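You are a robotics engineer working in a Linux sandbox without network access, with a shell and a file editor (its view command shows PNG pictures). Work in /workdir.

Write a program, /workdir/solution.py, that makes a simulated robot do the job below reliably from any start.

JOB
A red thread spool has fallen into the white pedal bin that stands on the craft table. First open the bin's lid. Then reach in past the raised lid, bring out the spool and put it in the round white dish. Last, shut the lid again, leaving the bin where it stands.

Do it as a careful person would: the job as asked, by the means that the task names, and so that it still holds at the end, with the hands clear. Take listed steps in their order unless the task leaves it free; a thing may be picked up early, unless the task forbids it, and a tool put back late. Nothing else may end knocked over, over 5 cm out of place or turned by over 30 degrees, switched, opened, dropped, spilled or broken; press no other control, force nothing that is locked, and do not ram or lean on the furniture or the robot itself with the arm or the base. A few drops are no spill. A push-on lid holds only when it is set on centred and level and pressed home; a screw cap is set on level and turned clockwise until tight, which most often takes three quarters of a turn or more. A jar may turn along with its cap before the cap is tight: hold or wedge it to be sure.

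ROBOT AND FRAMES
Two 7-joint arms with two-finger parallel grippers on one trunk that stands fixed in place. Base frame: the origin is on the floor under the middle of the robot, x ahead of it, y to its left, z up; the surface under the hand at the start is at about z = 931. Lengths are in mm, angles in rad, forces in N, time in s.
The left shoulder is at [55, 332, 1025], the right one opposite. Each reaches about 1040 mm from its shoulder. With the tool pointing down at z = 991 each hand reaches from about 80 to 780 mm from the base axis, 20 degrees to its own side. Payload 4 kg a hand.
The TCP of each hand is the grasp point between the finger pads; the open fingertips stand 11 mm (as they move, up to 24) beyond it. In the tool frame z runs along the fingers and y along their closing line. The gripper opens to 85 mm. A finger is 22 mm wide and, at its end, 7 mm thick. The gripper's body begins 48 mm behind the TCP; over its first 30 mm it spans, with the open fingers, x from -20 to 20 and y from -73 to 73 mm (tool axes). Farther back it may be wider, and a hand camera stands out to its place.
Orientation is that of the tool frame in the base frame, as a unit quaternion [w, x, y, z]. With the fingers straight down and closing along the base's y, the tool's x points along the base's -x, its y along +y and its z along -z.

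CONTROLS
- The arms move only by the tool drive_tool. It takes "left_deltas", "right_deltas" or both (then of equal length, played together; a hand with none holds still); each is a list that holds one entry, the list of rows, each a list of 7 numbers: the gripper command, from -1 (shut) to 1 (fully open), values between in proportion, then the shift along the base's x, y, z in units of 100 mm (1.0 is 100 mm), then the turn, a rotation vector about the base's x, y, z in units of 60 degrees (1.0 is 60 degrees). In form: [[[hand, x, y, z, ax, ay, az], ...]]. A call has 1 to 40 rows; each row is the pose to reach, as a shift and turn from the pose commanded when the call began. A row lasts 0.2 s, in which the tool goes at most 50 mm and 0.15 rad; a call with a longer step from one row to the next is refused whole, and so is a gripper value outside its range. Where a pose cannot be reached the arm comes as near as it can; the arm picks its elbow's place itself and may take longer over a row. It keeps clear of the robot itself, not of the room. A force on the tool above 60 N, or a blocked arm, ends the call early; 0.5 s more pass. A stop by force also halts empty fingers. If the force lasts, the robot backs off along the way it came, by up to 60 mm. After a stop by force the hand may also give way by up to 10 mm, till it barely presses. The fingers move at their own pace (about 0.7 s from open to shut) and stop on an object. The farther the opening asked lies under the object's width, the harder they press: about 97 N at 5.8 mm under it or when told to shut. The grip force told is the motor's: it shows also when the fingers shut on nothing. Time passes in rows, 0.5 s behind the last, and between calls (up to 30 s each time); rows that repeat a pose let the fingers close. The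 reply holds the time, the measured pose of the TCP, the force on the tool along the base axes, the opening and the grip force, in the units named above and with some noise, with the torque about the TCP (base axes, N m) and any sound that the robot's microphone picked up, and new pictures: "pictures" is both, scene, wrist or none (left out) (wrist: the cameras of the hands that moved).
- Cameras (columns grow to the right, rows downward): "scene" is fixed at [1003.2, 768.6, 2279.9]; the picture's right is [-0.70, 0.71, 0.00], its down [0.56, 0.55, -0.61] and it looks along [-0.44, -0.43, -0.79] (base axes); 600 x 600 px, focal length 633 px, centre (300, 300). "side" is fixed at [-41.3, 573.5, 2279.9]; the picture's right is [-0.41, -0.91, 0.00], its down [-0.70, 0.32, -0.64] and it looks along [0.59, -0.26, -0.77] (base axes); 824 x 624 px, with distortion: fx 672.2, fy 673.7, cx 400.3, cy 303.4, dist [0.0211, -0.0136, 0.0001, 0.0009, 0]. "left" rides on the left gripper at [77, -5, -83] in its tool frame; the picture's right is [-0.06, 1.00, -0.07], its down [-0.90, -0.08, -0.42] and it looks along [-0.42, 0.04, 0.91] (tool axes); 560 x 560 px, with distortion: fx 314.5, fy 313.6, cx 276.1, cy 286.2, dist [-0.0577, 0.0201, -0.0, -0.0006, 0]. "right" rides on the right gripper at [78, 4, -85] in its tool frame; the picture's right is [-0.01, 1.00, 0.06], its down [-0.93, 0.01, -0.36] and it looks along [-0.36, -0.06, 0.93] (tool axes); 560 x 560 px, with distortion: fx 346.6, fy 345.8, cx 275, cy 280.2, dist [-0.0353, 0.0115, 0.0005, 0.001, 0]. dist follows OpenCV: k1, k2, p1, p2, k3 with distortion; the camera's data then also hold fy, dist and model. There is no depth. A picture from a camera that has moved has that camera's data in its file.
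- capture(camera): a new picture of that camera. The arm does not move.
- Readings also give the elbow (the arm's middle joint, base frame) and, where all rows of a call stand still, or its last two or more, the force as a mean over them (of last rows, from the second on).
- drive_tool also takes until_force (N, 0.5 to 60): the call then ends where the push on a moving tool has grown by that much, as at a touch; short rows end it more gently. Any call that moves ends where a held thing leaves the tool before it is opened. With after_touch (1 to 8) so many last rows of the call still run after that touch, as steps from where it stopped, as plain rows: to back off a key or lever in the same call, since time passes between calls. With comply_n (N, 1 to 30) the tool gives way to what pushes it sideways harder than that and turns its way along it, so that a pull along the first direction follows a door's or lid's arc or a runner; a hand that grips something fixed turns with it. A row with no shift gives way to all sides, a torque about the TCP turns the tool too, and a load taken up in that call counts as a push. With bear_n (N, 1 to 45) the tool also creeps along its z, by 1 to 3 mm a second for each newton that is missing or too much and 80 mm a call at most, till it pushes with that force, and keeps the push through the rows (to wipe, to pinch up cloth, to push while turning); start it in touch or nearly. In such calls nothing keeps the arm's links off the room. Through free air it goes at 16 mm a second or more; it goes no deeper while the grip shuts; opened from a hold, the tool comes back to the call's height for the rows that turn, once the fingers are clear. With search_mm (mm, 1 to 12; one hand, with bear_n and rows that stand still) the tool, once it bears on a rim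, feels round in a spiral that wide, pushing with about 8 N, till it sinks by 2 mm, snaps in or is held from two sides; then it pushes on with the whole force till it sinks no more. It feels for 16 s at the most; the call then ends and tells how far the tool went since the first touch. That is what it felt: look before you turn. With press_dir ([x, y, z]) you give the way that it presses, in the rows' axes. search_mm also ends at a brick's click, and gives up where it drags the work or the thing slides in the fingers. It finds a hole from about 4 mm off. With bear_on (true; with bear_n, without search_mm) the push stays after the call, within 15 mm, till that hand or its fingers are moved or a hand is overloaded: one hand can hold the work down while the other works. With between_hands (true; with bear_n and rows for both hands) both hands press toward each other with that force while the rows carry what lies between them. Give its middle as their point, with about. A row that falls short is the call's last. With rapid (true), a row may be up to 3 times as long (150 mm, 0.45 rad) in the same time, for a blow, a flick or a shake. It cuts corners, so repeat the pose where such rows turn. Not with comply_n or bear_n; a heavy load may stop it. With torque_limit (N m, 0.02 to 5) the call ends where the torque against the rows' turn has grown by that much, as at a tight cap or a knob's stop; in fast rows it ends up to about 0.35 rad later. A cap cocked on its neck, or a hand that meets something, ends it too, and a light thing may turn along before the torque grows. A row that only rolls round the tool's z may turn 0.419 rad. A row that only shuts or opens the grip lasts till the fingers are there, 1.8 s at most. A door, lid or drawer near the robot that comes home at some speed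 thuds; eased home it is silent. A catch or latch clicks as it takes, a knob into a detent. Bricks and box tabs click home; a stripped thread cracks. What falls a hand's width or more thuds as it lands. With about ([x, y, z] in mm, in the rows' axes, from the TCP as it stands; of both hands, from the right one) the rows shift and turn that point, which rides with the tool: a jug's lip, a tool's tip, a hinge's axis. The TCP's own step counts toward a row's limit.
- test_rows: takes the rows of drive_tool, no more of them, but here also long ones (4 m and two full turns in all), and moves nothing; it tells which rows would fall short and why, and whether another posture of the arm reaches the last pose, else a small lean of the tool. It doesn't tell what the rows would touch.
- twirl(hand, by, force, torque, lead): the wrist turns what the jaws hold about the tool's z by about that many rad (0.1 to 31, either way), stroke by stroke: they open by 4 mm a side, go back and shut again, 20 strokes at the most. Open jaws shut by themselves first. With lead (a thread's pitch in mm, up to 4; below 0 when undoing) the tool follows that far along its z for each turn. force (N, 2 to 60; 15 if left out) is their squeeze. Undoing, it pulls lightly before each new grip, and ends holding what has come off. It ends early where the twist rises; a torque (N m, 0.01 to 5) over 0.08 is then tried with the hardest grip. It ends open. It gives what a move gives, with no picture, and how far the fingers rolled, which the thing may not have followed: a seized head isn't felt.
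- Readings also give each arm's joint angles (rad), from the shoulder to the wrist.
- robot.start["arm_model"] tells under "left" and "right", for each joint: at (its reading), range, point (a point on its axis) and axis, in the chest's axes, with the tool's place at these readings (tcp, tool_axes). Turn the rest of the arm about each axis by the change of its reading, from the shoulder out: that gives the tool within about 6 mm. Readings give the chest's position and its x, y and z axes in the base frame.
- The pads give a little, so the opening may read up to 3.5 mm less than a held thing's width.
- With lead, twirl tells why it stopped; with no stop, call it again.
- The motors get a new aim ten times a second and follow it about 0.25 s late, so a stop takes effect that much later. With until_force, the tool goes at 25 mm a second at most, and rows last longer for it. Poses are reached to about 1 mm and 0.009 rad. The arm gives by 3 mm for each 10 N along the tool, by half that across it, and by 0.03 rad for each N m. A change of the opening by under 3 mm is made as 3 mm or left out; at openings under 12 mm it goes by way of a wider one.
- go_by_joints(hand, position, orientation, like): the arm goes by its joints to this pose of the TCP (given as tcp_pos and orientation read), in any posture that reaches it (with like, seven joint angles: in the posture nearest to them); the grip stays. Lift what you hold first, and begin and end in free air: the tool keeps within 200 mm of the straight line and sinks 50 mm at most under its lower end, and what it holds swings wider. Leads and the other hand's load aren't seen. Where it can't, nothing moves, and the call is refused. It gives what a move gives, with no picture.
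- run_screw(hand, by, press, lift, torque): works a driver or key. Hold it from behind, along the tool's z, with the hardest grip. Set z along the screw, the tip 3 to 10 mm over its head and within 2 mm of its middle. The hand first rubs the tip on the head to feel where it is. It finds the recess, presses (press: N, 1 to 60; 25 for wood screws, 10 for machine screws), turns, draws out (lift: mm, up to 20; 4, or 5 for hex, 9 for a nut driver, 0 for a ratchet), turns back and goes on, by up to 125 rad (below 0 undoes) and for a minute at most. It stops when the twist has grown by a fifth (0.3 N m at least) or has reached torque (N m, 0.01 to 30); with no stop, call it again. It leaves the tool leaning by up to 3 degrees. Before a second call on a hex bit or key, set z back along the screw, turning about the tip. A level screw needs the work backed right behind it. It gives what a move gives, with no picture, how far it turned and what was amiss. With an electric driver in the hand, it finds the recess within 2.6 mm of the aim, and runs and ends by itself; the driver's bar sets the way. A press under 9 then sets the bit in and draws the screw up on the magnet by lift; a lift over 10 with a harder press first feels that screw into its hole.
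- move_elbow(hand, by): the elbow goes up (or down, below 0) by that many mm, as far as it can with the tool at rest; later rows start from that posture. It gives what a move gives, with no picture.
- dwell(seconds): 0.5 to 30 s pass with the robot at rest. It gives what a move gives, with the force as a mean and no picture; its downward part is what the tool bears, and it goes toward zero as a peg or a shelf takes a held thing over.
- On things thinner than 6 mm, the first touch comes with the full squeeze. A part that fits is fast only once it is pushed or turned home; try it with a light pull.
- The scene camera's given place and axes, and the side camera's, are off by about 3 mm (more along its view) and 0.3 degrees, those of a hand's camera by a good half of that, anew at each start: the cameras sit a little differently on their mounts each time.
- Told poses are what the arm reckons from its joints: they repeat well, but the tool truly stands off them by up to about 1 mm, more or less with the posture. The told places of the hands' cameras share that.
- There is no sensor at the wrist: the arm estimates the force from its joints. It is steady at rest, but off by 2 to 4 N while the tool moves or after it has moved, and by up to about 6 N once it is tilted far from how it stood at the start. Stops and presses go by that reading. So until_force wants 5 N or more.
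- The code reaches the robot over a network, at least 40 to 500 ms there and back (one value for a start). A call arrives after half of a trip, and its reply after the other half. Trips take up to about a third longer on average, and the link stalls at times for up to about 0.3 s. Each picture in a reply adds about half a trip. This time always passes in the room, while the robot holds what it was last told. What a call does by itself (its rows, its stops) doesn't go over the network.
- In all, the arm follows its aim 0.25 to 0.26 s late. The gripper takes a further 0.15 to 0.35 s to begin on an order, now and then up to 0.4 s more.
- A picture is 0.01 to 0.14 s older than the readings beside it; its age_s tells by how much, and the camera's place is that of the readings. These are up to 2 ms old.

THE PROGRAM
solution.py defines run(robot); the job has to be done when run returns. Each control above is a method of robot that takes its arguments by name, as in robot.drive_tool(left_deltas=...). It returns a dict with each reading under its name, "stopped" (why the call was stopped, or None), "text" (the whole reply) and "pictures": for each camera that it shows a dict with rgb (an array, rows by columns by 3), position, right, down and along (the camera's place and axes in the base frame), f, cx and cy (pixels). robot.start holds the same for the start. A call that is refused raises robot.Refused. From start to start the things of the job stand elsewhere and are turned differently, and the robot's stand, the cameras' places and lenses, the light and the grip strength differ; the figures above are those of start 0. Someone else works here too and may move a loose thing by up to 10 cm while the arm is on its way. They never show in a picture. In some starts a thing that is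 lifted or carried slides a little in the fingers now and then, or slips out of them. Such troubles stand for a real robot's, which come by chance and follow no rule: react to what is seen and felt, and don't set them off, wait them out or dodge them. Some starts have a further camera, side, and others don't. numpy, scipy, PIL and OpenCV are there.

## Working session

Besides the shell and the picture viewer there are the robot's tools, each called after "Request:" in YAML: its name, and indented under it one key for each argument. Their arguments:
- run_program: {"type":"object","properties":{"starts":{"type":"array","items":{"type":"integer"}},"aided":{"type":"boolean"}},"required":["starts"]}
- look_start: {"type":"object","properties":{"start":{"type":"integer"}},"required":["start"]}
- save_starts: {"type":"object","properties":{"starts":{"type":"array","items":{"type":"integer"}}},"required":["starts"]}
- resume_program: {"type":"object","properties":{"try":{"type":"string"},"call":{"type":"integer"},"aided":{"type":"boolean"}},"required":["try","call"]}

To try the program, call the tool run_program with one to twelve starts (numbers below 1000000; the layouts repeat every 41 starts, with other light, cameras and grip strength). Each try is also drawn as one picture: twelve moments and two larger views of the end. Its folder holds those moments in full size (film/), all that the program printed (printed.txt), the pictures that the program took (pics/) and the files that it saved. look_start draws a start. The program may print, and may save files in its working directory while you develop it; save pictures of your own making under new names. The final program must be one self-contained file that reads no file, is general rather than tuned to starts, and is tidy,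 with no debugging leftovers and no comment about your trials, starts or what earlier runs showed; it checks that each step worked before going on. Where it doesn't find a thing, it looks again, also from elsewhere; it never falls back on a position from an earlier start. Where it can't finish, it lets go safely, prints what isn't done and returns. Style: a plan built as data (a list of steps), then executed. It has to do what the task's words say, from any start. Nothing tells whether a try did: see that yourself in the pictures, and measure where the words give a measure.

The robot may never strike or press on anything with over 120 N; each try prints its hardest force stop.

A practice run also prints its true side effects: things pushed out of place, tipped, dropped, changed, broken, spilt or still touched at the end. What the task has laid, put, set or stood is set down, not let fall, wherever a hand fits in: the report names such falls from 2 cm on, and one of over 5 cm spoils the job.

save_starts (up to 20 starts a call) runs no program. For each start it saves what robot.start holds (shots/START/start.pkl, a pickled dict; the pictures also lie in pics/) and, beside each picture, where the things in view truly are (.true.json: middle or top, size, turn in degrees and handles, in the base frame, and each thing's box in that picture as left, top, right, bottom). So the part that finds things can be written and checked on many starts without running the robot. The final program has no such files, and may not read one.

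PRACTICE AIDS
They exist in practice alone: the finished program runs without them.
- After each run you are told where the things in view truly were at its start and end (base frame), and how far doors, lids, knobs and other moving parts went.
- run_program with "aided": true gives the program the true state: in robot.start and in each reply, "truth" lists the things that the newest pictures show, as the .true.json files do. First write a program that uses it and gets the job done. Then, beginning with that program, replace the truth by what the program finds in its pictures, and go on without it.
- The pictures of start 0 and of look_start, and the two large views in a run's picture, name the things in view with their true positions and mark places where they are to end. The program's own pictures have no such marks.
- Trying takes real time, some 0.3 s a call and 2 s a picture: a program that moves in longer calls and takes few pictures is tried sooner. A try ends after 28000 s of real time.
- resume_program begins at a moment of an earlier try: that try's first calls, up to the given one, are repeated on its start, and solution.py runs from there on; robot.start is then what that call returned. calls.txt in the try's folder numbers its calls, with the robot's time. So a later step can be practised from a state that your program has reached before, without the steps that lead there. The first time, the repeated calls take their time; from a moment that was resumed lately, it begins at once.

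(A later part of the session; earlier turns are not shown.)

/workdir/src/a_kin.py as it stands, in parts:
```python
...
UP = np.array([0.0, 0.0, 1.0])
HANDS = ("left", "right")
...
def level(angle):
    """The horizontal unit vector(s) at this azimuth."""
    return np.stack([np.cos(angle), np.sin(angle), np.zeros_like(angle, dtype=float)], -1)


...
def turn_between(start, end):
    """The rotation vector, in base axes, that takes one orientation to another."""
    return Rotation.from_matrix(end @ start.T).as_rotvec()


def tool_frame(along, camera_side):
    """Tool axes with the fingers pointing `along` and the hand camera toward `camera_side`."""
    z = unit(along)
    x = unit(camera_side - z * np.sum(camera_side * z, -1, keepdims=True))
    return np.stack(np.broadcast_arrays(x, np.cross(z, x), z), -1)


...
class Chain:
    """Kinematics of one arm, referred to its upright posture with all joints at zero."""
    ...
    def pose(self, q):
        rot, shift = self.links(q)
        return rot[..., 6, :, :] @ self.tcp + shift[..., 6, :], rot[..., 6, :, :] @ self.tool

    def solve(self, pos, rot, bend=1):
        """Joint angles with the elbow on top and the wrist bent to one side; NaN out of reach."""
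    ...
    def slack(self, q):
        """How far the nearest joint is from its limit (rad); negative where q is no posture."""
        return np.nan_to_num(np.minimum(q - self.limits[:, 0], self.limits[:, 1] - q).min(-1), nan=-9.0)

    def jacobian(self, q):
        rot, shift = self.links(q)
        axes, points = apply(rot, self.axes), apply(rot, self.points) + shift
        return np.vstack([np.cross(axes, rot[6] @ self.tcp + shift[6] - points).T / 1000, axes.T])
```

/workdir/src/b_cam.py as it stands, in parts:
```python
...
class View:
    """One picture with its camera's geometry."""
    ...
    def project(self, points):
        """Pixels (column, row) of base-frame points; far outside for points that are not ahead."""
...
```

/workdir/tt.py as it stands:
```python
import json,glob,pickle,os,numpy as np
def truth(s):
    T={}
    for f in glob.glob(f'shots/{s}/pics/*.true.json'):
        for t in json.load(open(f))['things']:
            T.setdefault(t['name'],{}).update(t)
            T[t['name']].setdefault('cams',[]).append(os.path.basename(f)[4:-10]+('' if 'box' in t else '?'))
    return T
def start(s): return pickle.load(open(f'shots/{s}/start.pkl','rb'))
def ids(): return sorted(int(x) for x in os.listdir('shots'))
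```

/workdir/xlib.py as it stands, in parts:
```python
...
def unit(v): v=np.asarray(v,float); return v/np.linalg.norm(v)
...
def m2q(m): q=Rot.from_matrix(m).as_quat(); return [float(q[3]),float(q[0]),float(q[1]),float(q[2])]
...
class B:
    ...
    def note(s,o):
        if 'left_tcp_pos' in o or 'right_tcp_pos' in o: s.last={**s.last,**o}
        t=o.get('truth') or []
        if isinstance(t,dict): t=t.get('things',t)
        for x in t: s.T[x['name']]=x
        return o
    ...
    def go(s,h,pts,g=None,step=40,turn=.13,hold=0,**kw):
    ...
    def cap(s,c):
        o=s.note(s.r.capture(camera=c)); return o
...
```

```bash
cd /workdir; grep -v "^left_\|^right_\|^chest\|^{" runs/008_start9/printed.txt | cut -c1-400
```

```text
left 7.8 [-0.003  0.182  0.     1.321 -0.     1.638  0.003] [0.017, 0.18, 0.024, 1.323, 0.0, 1.635, 0.005] None
time: 7.8
refused it found no way there; nothing moved [ 0.12099222  0.42028885 -0.          2.1454356  -1.88179797  1.82394516
  2.54925816]
refused it found no way there; nothing moved [ 0.45569388  0.72853398 -0.          1.89732777 -2.14440544  1.69265837
  2.67922893]
left 14.5 [-0.003  0.183  0.     1.321  0.     1.638  1.574] [-0.017, 0.18, -0.016, 1.323, 0.002, 1.634, 1.567] None
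left t 16.6 err [ 0.1 -0.1 -0.1] 0.008 F [2.2, 0.2, 1.0] w 0.0 q [-0.017, 0.182, -0.017, 1.323, 0.002, 1.634, 1.574] None
left t 18.5 err [0. 0. 0.] 0.000 F [2.3, 0.2, 1.1] w 42.9 q [-0.017, 0.18, -0.017, 1.323, 0.002, 1.634, 1.574] None
left 24.3 [-0.003  0.182  0.     1.321 -0.     1.638  0.003] [0.007, 0.183, 0.014, 1.319, -0.005, 1.641, 0.007] None
refused it found no way there; nothing moved [ 0.49102108  0.18853281 -0.          1.8184271  -2.13800798  1.32849796
  2.1744319 ]
refused it found no way there; nothing moved [-0.43663623  0.38854056  0.          1.99792364 -1.53354653  2.14068512
  2.31207622]
left 27.7 [ 0.667  0.134 -0.     1.38  -0.     1.628  0.118] [0.637, 0.136, -0.04, 1.379, 0.009, 1.627, 0.112] None
left 29.2 [ 0.667  0.133 -0.     1.445 -0.     1.564  0.118] [0.634, 0.134, -0.042, 1.443, 0.009, 1.564, 0.11] None
left 30.5 [ 0.667  0.14  -0.     1.565 -0.     1.438  0.118] [0.63, 0.143, -0.047, 1.564, 0.009, 1.436, 0.108] None
left t 31.6 err [-0.1 -0.1  0.8] 0.002 F [-0.6, 0.8, 1.3] w 42.5 q [0.576, 0.237, -0.021, 1.44, 0.005, 1.466, 0.188] None
left t 32.8 err [-0.1  1.2  0.4] 0.002 F [0.4, 1.3, 0.9] w 42.5 q [0.48, 0.297, 0.016, 1.232, -0.003, 1.611, 0.323] None
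left t 33.9 err [ 0.3 -0.2 -0.2] 0.002 F [0.4, 1.8, -1.0] w 42.5 q [0.389, 0.401, 0.04, 0.953, -0.016, 1.785, 0.431] None
left t 35.1 err [ 0.3 -0.8 -0.5] 0.000 F [-0.3, 1.0, 0.2] w 42.9 q [0.295, 0.574, 0.058, 0.531, -0.033, 2.037, 0.524] None
left t 40.0 err [-0.2  0.   0. ] 0.000 F [-0.6, 1.1, 0.6] w 42.5 q [0.297, 0.572, 0.058, 0.532, -0.033, 2.035, 0.524] None
left t 42.7 err [-0.8  0.5  0.1] 0.003 F [1.6, 1.0, -0.1] w 42.5 q [-0.276, 0.387, 0.168, 1.042, -0.065, 1.716, 1.21] None
left t 44.7 err [ 0.4 -0.5 -0.2] 0.002 F [1.1, 0.0, 2.0] w 42.5 q [-0.258, 0.066, 0.143, 1.951, -0.009, 1.122, 1.192] None
time: 45.7
left hand out of reach, approached as far as the arm can: row 1
```

```bash
cd /workdir; cat > t1.py <<'E'
exec(open('src/a_kin.py').read())
from tt import *
S=start(9)
c=Chain(S['arm_model']['right'],np.array(S['chest position']))
q0=np.array(S['right_joint angles'])
for q1 in ([ 0.121,0.420,0,2.145,-1.88,1.824,2.549],[0.491,0.1885,0,1.818,-2.138,1.328,2.174]):
    print(np.round(c.pose(np.linspace(q0,q1,7))[0]))
E
python3 t1.py
cat xlib.py src/a_kin.py > solution.py; cat >> solution.py <<'E'
def run(robot):
    b=B(robot); S=robot.start
    C={h:Chain(S['arm_model'][h],np.array(S['chest position'])) for h in HANDS}
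    log=[]
    def gj(h,p,R):
        qs=[C[h].solve(p,R,s) for s in(1,-1)]
        q=max(qs,key=lambda q:C[h].slack(q)+(q[5]>0)*.5)
        try:
            o=b.note(robot.go_by_joints(hand=h,position=[float(x) for x in p],orientation=m2q(R),like=[float(x) for x in q]))
            print(h,o['time'],np.round(q,3),o[h+'_joint angles'],o['stopped']); return o
        except robot.Refused as e:
            print('refused',e,q); b.go(h,[(p,R)])
    def snap():
        o=b.cap('right'); log.append((o['pictures']['right'],b.last['left_joint angles']))
    X,Y=np.eye(3)[:2]
    o=gj('left',[450,330,1150],tool_frame(-UP,X))
    gj('right',[350,-330,1200],tool_frame(-UP,Y))
    gj('right',[350,-150,1260],tool_frame(Y-UP,UP))
    gj('right',[400,0,1260],tool_frame(Y+UP*.4,UP)); snap()
    gj('right',[450,150,1180],tool_frame(Y+UP*.4,UP)); snap()
    gj('left',[450,330,1150],tool_frame(-UP,-Y)); snap()
    b.go('left',[(None,None)],g=-1); snap()
    b.go('left',[(None,None)],g=0); snap()
    gj('left',[450,330,1150],tool_frame(-UP,X))
    gj('right',[380,130,1420],tool_frame(Y+UP*.4,UP)); snap()
    gj('right',[380,-100,1420],tool_frame(Y+UP*.4,UP)); snap()
    gj('left',[350,100,1150],tool_frame(-UP,X-Y)); snap()
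    pickle.dump((S['arm_model'],S['chest position'],log),open('hand.pkl','wb'))
E
```

```text
[[ 374. -335. 1129.]
 [ 244. -291. 1154.]
 [ 140. -216. 1162.]
 [  85. -122. 1176.]
 [ 107.  -25. 1207.]
 [ 220.   33. 1244.]
 [ 400.   -0. 1260.]]
[[ 374. -335. 1129.]
 [ 259. -251. 1173.]
 [ 161. -149. 1214.]
 [ 103.  -39. 1262.]
 [ 112.   63. 1323.]
 [ 207.  132. 1385.]
 [ 381.  130. 1420.]]
```

Request:
run_program:
  starts: [9]
  aided: true

```text
start 9: the program ran to its end; ended at 47 s after 21 calls; force stops 0; side effects: none; picture: runs/009_start9/film.png
truly, at the start (base frame, mm): pedal bin lid middle [666.0, -236.0, 1102.0], turned to -0.0 degrees (shut 0.0, open 94.0); white sorting dish middle [707.0, -560.0, 805.0], turned 104.0 degrees; pedal middle [529.0, -230.0, 822.0], turned to -0.0 degrees (shut 0.0, open 6.0); pedal bin middle [667.0, -236.0, 937.0], turned -93.0 degrees
truly, at the end (base frame, mm): pedal bin lid middle [666.0, -236.0, 1102.0], turned to -0.0 degrees (shut 0.0, open 94.0); white sorting dish middle [707.0, -560.0, 805.0], turned 104.0 degrees
truly, parts that move: pedal bin lid turns from 0 (shut) to 94 (open) degrees: -0 at the start, -0 to -0 on the way, -0 at the end; pedal turns from 0 (shut) to 6 (open) degrees: -0 at the start, -0 to -0 on the way, -0 at the end
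left 7.8 [-0.003  0.182  0.     1.321 -0.     1.638  0.003] [0.044, 0.183, 0.059, 1.321, -0.012, 1.641, 0.014] None
right 13.9 [-0.004 -0.041  0.     1.406 -0.     1.777  1.575] [0.117, -0.044, 0.115, 1.408, 0.003, 1.778, 1.573] None
right 17.1 [-0.137 -0.047  0.     1.509 -0.791  1.744  1.591] [-0.127, -0.049, 0.009, 1.51, -0.789, 1.744, 1.595] None
refused it found no way there; nothing moved [ 0.12099222  0.42028885 -0.          2.1454356  -1.88179797  1.82394516
  2.54925816]
right t 19.9 err [ 0.  -0.1 -0.1] 0.004 F [-0.9, 5.2, -3.5] w 85.1 q [0.002, 0.429, -0.155, 2.142, -1.859, 1.761, 2.567] None
right 22.3 [ 0.456  0.729 -0.     1.897 -2.144  1.693  2.679] [0.445, 0.733, -0.019, 1.895, -2.14, 1.689, 2.686] None
left 28.1 [-0.003  0.183  0.     1.321  0.     1.638  1.574] [-0.044, 0.18, -0.052, 1.325, 0.01, 1.632, 1.56] None
left t 30.2 err [0. 0. 0.] 0.000 F [1.8, -0.7, 0.9] w 0.0 q [-0.044, 0.18, -0.052, 1.325, 0.01, 1.632, 1.56] None
left t 32.3 err [0. 0. 0.] 0.000 F [1.8, -0.6, 0.9] w 42.5 q [-0.044, 0.18, -0.052, 1.325, 0.01, 1.632, 1.56] None
left 38.1 [-0.003  0.182  0.     1.321 -0.     1.638  0.003] [0.031, 0.182, 0.049, 1.321, -0.012, 1.639, 0.014] None
right 40.5 [ 0.491  0.189 -0.     1.818 -2.138  1.328  2.174] [0.45, 0.19, -0.047, 1.815, -2.131, 1.319, 2.178] None
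right 43.5 [-0.181  0.102  0.     1.923 -1.848  1.89   1.946] [-0.141, 0.096, 0.045, 1.93, -1.85, 1.892, 1.943] None
left 46.4 [ 0.667  0.134 -0.     1.38  -0.     1.628  0.118] [0.628, 0.133, -0.049, 1.382, 0.005, 1.625, 0.11] None
```

```bash
cd /workdir; cp runs/009_start9/hand.pkl . ; cat > t1.py <<'E'
exec(open('src/a_kin.py').read());exec(open('src/b_cam.py').read())
import pickle
M,ch,log=pickle.load(open('hand.pkl','rb'))
c=Chain(M['left'],np.array(ch))
ims=[]
for i,(pic,q) in enumerate(log):
    v=View(pic); p,R=c.pose(np.array(q)); K=1.6
    im=cv2.resize(((pic['rgb'][:,:,::-1]/255.)**.6*255).astype(np.uint8),None,fx=K,fy=K,interpolation=cv2.INTER_CUBIC)
    ax=0 if abs((v.eye-p)@R[:,0])<abs((v.eye-p)@R[:,1]) else 1
    for a in range(-300 if ax==0 and i>4 else -100,101,50):
        for z in range(-350,51,50):
            u=(v.project(p+R[:,ax]*a+R[:,2]*z)+.5)*K
            cv2.circle(im,tuple(int(x) for x in u),2,(0,255,0) if a else (0,0,255),-1)
            if a==0: cv2.putText(im,str(z),(int(u[0])+4,int(u[1])),0,.4,(0,255,255))
    ims.append(im); print(i,(v.eye-p)@R)
cv2.imwrite('pics/a.png',np.vstack([np.hstack([ims[0],ims[1]]),np.hstack([ims[2],ims[5]])]))
E
python3 t1.py
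```

```text
0 [ -43.90660959  433.72326065 -149.26183287]
1 [  6.01896062 283.93803215 -69.71271118]
2 [284.69471654  -5.30327085 -69.79380631]
3 [284.69471654  -5.30327085 -69.79380631]
4 [284.69471654  -5.30327085 -69.79380631]
5 [ -65.19133168  305.68193299 -309.05419656]
6 [ -66.41334415  536.1792399  -308.52675786]
7 [ 241.62431657  189.25958694 -309.74394553]
```

View /workdir/pics/a.png

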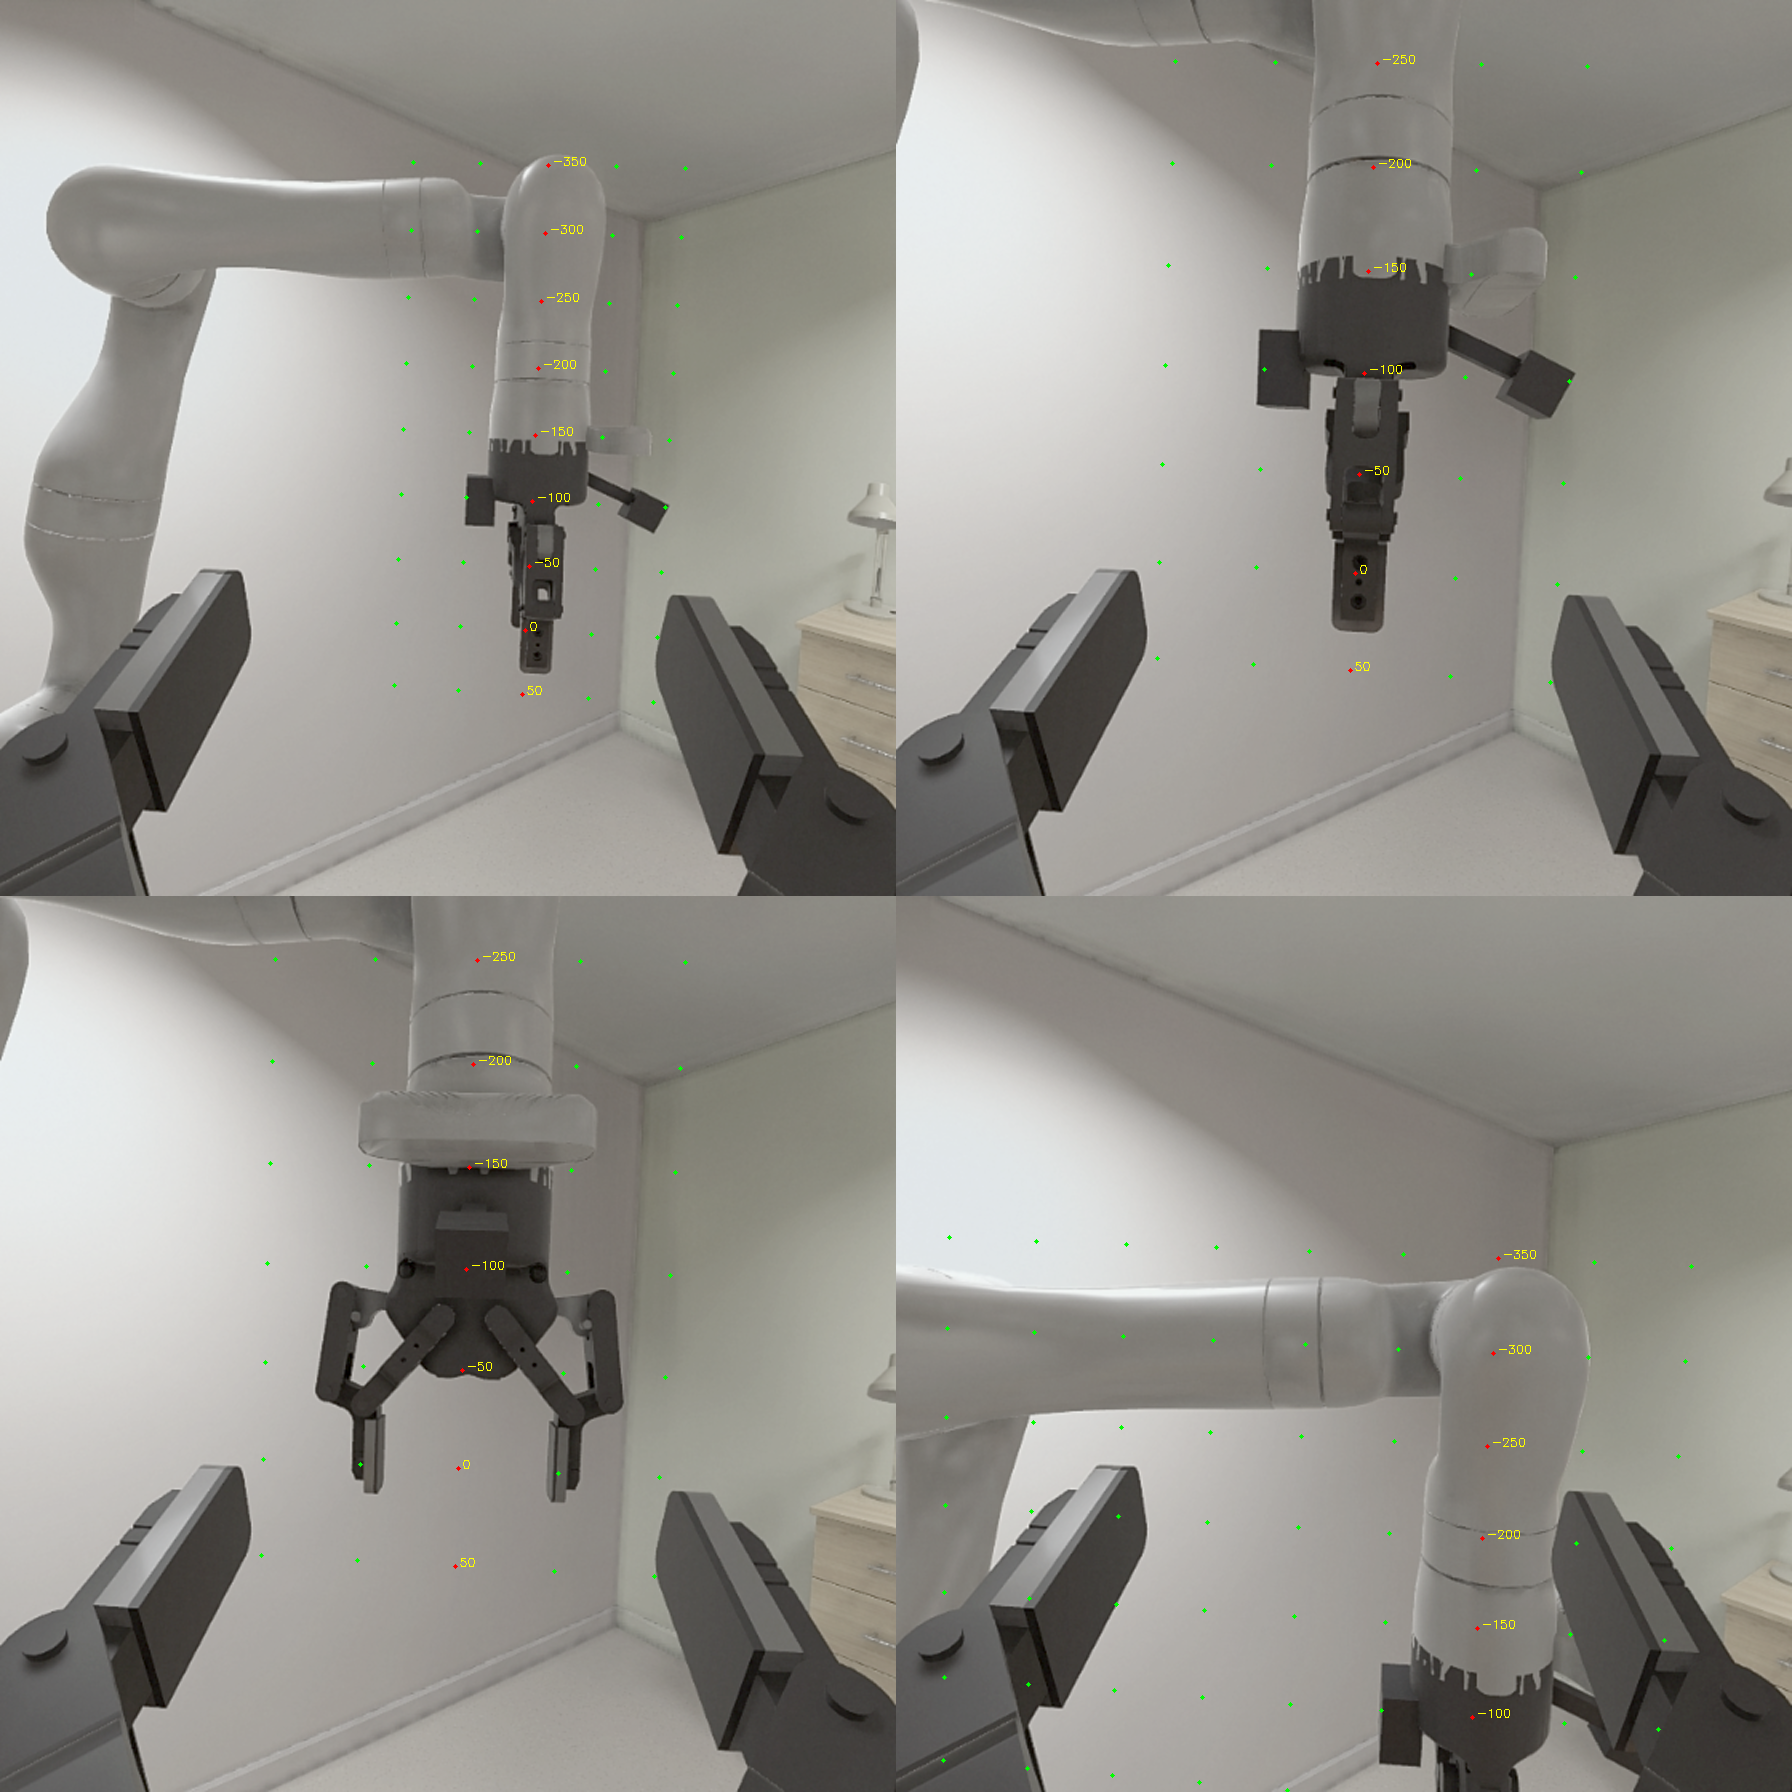

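```bash
cd /workdir
cat > t1.py <<'E'
exec(open('src/a_kin.py').read());exec(open('src/b_cam.py').read())
from tt import *
import json
S=start(9)
C={h:Chain(S['arm_model'][h],np.array(S['chest position'])) for h in HANDS}
D=[('right',S['right_joint angles'],[1.758, 0.094, 0.597, 2.262, 2.436, 0.874, 0.44]),
('right',[1.758, 0.094, 0.597, 2.262, 2.436, 0.874, 0.44],[1.665, 0.117, 0.639, 1.96, 2.389, 0.588, 0.586]),
('right',[1.035, 0.33, 0.056, 1.714, 0.269, 0.62, 2.615],[0.951, 0.604, 0.033, 1.564, 0.274, 0.482, 2.641]),
('right',[1.477, 0.229, 0.37, 2.272, 2.553, 0.958, -1.299],[1.372, 0.375, 0.414, 2.066, 2.679, 0.85, -1.405]),
('right',[1.372, 0.375, 0.414, 2.066, 2.679, 0.85, -1.405],[1.461, 0.232, 0.564, 1.667, 2.311, 0.365, -0.908]),
('right',[1.461, 0.232, 0.564, 1.667, 2.311, 0.365, -0.908],[1.515, 0.634, 1.304, 1.028, 1.974, -0.328, -1.07]),
('right',[1.632, 0.581, 1.449, 1.042, 2.056, -0.408, -1.143],[1.567, 0.295, 2.852, 2.269, 1.644, -1.937, 0.445]),
('left',[0.297, 0.572, 0.058, 0.532, -0.033, 2.035, 0.524],[-0.276, 0.387, 0.168, 1.042, -0.065, 1.716, 1.21]),
('left',[-0.276, 0.387, 0.168, 1.042, -0.065, 1.716, 1.21],[-0.258, 0.066, 0.143, 1.951, -0.009, 1.122, 1.192]),
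('left',[0.389, 0.401, 0.04, 0.953, -0.016, 1.785, 0.431],[0.295, 0.574, 0.058, 0.531, -0.033, 2.037, 0.524]),
('right',[-0.127, -0.049, 0.009, 1.51, -0.789, 1.744, 1.595],[0.002, 0.429, -0.155, 2.142, -1.859, 1.761, 2.567]),
('left',[1.901, -0.581, 1.159, 1.62, 0.536, 1.749, 2.431],[1.222, -0.675, 0.953, 1.436, 0.613, 2.051, 3.063])]
np.set_printoptions(suppress=True,precision=3)
for h,q0,q1 in D:
    c=C[h];q=np.array(q0);p0,R0=c.pose(q);p1,R1=c.pose(np.array(q1));rv=turn_between(R0,R1)
    for t in list(np.linspace(0,1,80))+[1]*5:
        p,R=c.pose(q);J=c.jacobian(q)
        e=np.r_[(p0+(p1-p0)*t-p)/1000,turn_between(R,Rotation.from_rotvec(rv*t).as_matrix()@R0)]
        q=q+J.T@np.linalg.solve(J@J.T+1e-5*np.eye(6),e)
    print(h,q-q1)
def load(f):
    d=json.load(open(f+'.json')); d['rgb']=cv2.imread(f+'.png')[:,:,::-1]; return d
ims=[]
for f in('020','022'):
    v=View(load(f'runs/007_start1/pics/{f}_right'));K=1.6
    im=cv2.resize(((v.rgb[:,:,::-1]/255.)**.4*255).astype(np.uint8),None,fx=K,fy=K,interpolation=cv2.INTER_CUBIC)
    for r,z in((1,1199),(.9,1199),(.8,871),(.9,871)):
        for u in (v.project(np.array([626,271.5,z])+137.5*r*level(np.linspace(0,6.28,40)))+.5)*K: cv2.circle(im,(int(u[0]),int(u[1])),1,(0,255,0),-1)
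    ims.append(im)
cv2.imwrite('pics/a.png',np.hstack(ims))
E
python3 t1.py
```

```text
right [ 0.186  0.009  0.208  0.005  0.02  -0.02  -0.031]
right [ 0.023  0.001  0.026  0.001  0.004 -0.003 -0.006]
right [ 0.011 -0.     0.018  0.001 -0.022 -0.002  0.018]
right [-0.017 -0.002 -0.022 -0.001 -0.004  0.004  0.01 ]
right [ 0.022  0.002  0.029  0.001  0.009 -0.006 -0.015]
right [ 0.004  0.007  0.018  0.    -0.023 -0.009  0.01 ]
right [ 2.726  0.762  1.039 -0.026  1.837  1.739 -1.71 ]
left [-0.013 -0.    -0.022 -0.001  0.008 -0.    -0.006]
left [ 0.005 -0.     0.005  0.    -0.     0.     0.   ]
left [ 0.    -0.     0.002  0.    -0.001  0.     0.   ]
right [ 0.    -0.     0.001  0.    -0.     0.    -0.   ]
left [ 0.211 -0.162 -0.166 -0.003  0.115  0.176 -0.269]
```

View /workdir/pics/a.png

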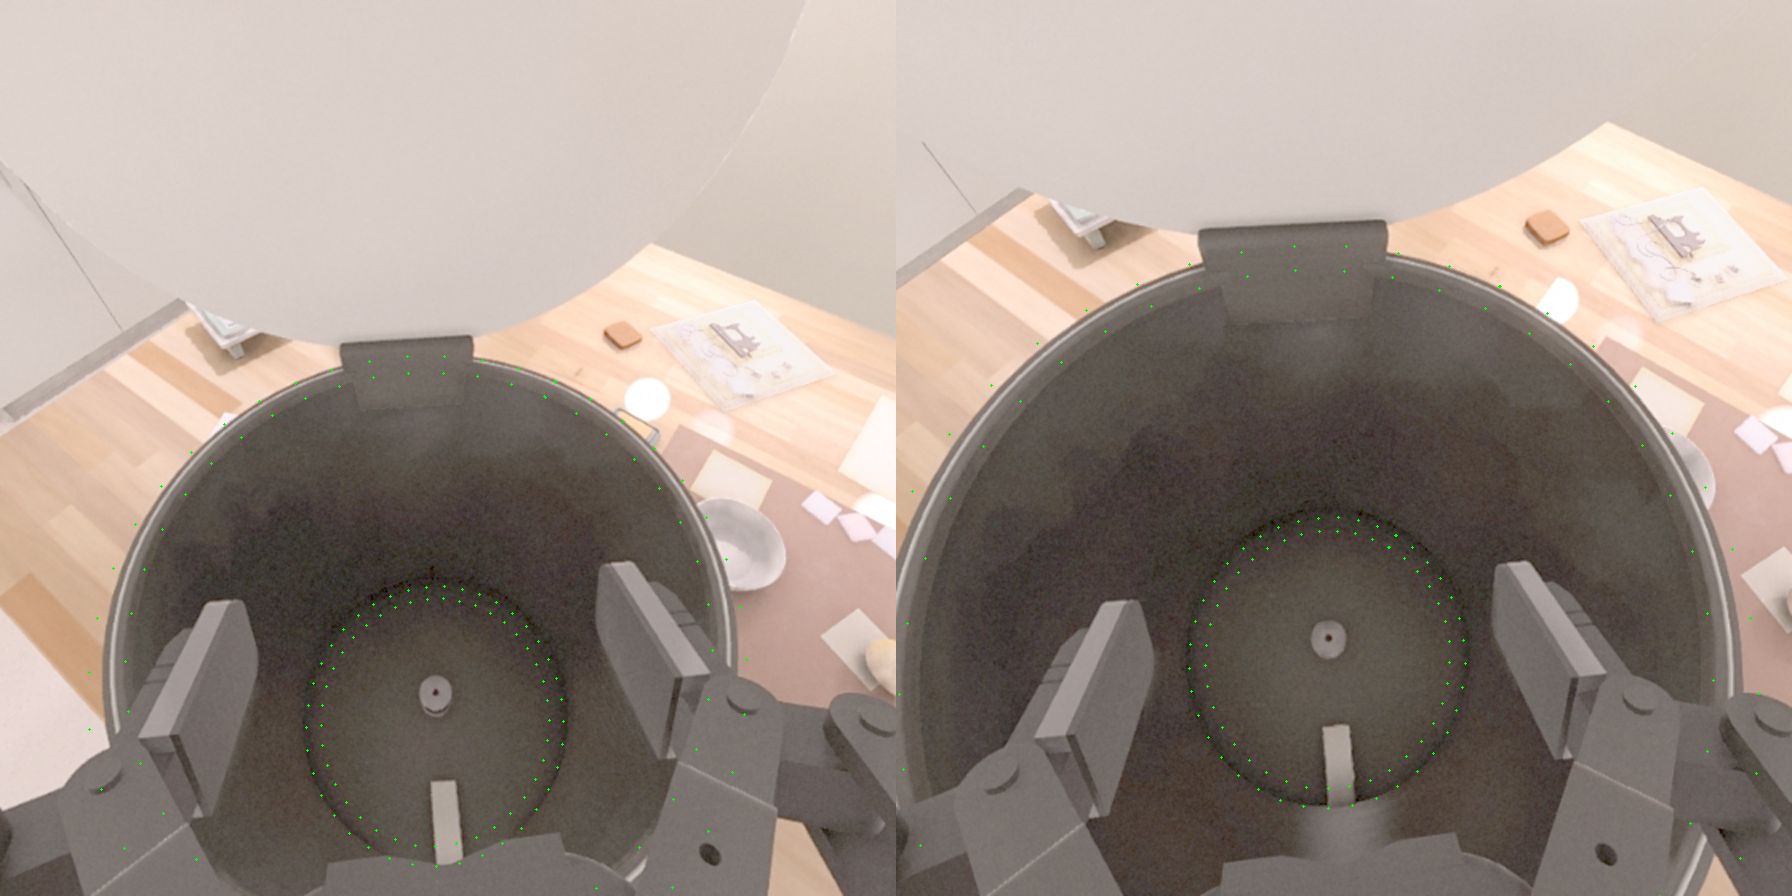

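```bash
cd /workdir
cat xlib.py > solution.py; cat >> solution.py <<'E'
def run(robot):
    b=B(robot); b.cap('scene')
    L=b.T['pedal bin lid']; print(L['now'])
    f=unit([-.8,-.6,0]); p,R=b.pose('right')
    ex=lambda o:[l for l in o['text'].split('\n') if not l.startswith(('left_','right_','chest'))]
    o=b.go('right',[(p+f*200+UP*30,R)],step=49,pictures='scene'); print(b.T['pedal bin lid']['now'],ex(o))
    for i in range(8):
        o=b.note(robot.dwell(seconds=.5)); b.cap('scene'); print(b.T['pedal bin lid']['now'],ex(o))
E
```

```text
(no output)
```

Request:
resume_program:
  try: "004_start1"
  call: 5
  aided: true

```text
start 1: the program ran to its end; ended at 25 s after 18 calls; force stops 0; side effects: none; picture: runs/010_start1/film.png
truly, at the start (base frame, mm): pedal bin lid middle [624.0, 270.0, 1217.0], turned to -0.0 degrees (shut 0.0, open 94.0); white sorting dish middle [945.0, 64.0, 866.0], turned -95.0 degrees; pedal middle [493.0, 173.0, 886.0], turned to 0.0 degrees (shut 0.0, open 6.0); pedal bin middle [625.0, 271.0, 1023.0], turned -53.0 degrees
truly, at the end (base frame, mm): pedal bin lid middle [625.0, 271.0, 1217.0], turned to -0.0 degrees (shut 0.0, open 94.0); white sorting dish middle [945.0, 64.0, 866.0], turned -95.0 degrees
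truly, parts that move: pedal bin lid turns from 0 (shut) to 94 (open) degrees: -0 at the start, -0 to 58.9 on the way, -0 at the end; pedal turns from 0 (shut) to 6 (open) degrees: 0 at the start, 0 to 0 on the way, 0 at the end
58.9
right t 15.9 err [ 0.2 -0.1  0.4] 0.011 F [-1.6, 2.2, 2.2] w 0.0 q [2.478, 0.435, 2.035, 1.529, 2.152, -0.262, -0.995] None
-0.0 ['time: 15.9', "right joints allow a turn about the tool's z of: [2.269, -4.712]", 'heard: thud']
-0.0 ['time: 17.0']
-0.0 ['time: 18.2']
-0.0 ['time: 19.3']
-0.0 ['time: 20.5']
-0.0 ['time: 21.6']
-0.0 ['time: 22.8']
-0.0 ['time: 24.0']
-0.0 ['time: 25.1']
```

Request:
resume_program:
  try: "004_start1"
  call: 6
  aided: true

```text
start 1: the program ran to its end; ended at 27 s after 18 calls; force stops 0; side effects: none; picture: runs/011_start1/film.png
truly, at the start (base frame, mm): pedal bin lid middle [624.0, 270.0, 1217.0], turned to -0.0 degrees (shut 0.0, open 94.0); white sorting dish middle [945.0, 64.0, 866.0], turned -95.0 degrees; pedal middle [493.0, 173.0, 886.0], turned to 0.0 degrees (shut 0.0, open 6.0); pedal bin middle [625.0, 271.0, 1023.0], turned -53.0 degrees
truly, at the end (base frame, mm): pedal bin lid middle [625.0, 271.0, 1217.0], turned to -0.0 degrees (shut 0.0, open 94.0); white sorting dish middle [945.0, 64.0, 866.0], turned -95.0 degrees
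truly, parts that move: pedal bin lid turns from 0 (shut) to 94 (open) degrees: -0 at the start, -0 to 74.1 on the way, -0 at the end; pedal turns from 0 (shut) to 6 (open) degrees: 0 at the start, 0 to 0 on the way, 0 at the end
74.1
right t 17.8 err [-0.1  0.   0.5] 0.003 F [-1.8, 3.3, 2.7] w 0.0 q [2.03, 0.461, 1.723, 1.255, 2.175, -0.386, -1.119] None
-0.0 ['time: 17.8', "right joints allow a turn about the tool's z of: [2.094, -4.712]", 'heard: thud']
-0.0 ['time: 18.9']
-0.0 ['time: 20.1']
-0.0 ['time: 21.2']
-0.0 ['time: 22.4']
-0.0 ['time: 23.6']
-0.0 ['time: 24.7']
-0.0 ['time: 25.9']
-0.0 ['time: 27.1']
```

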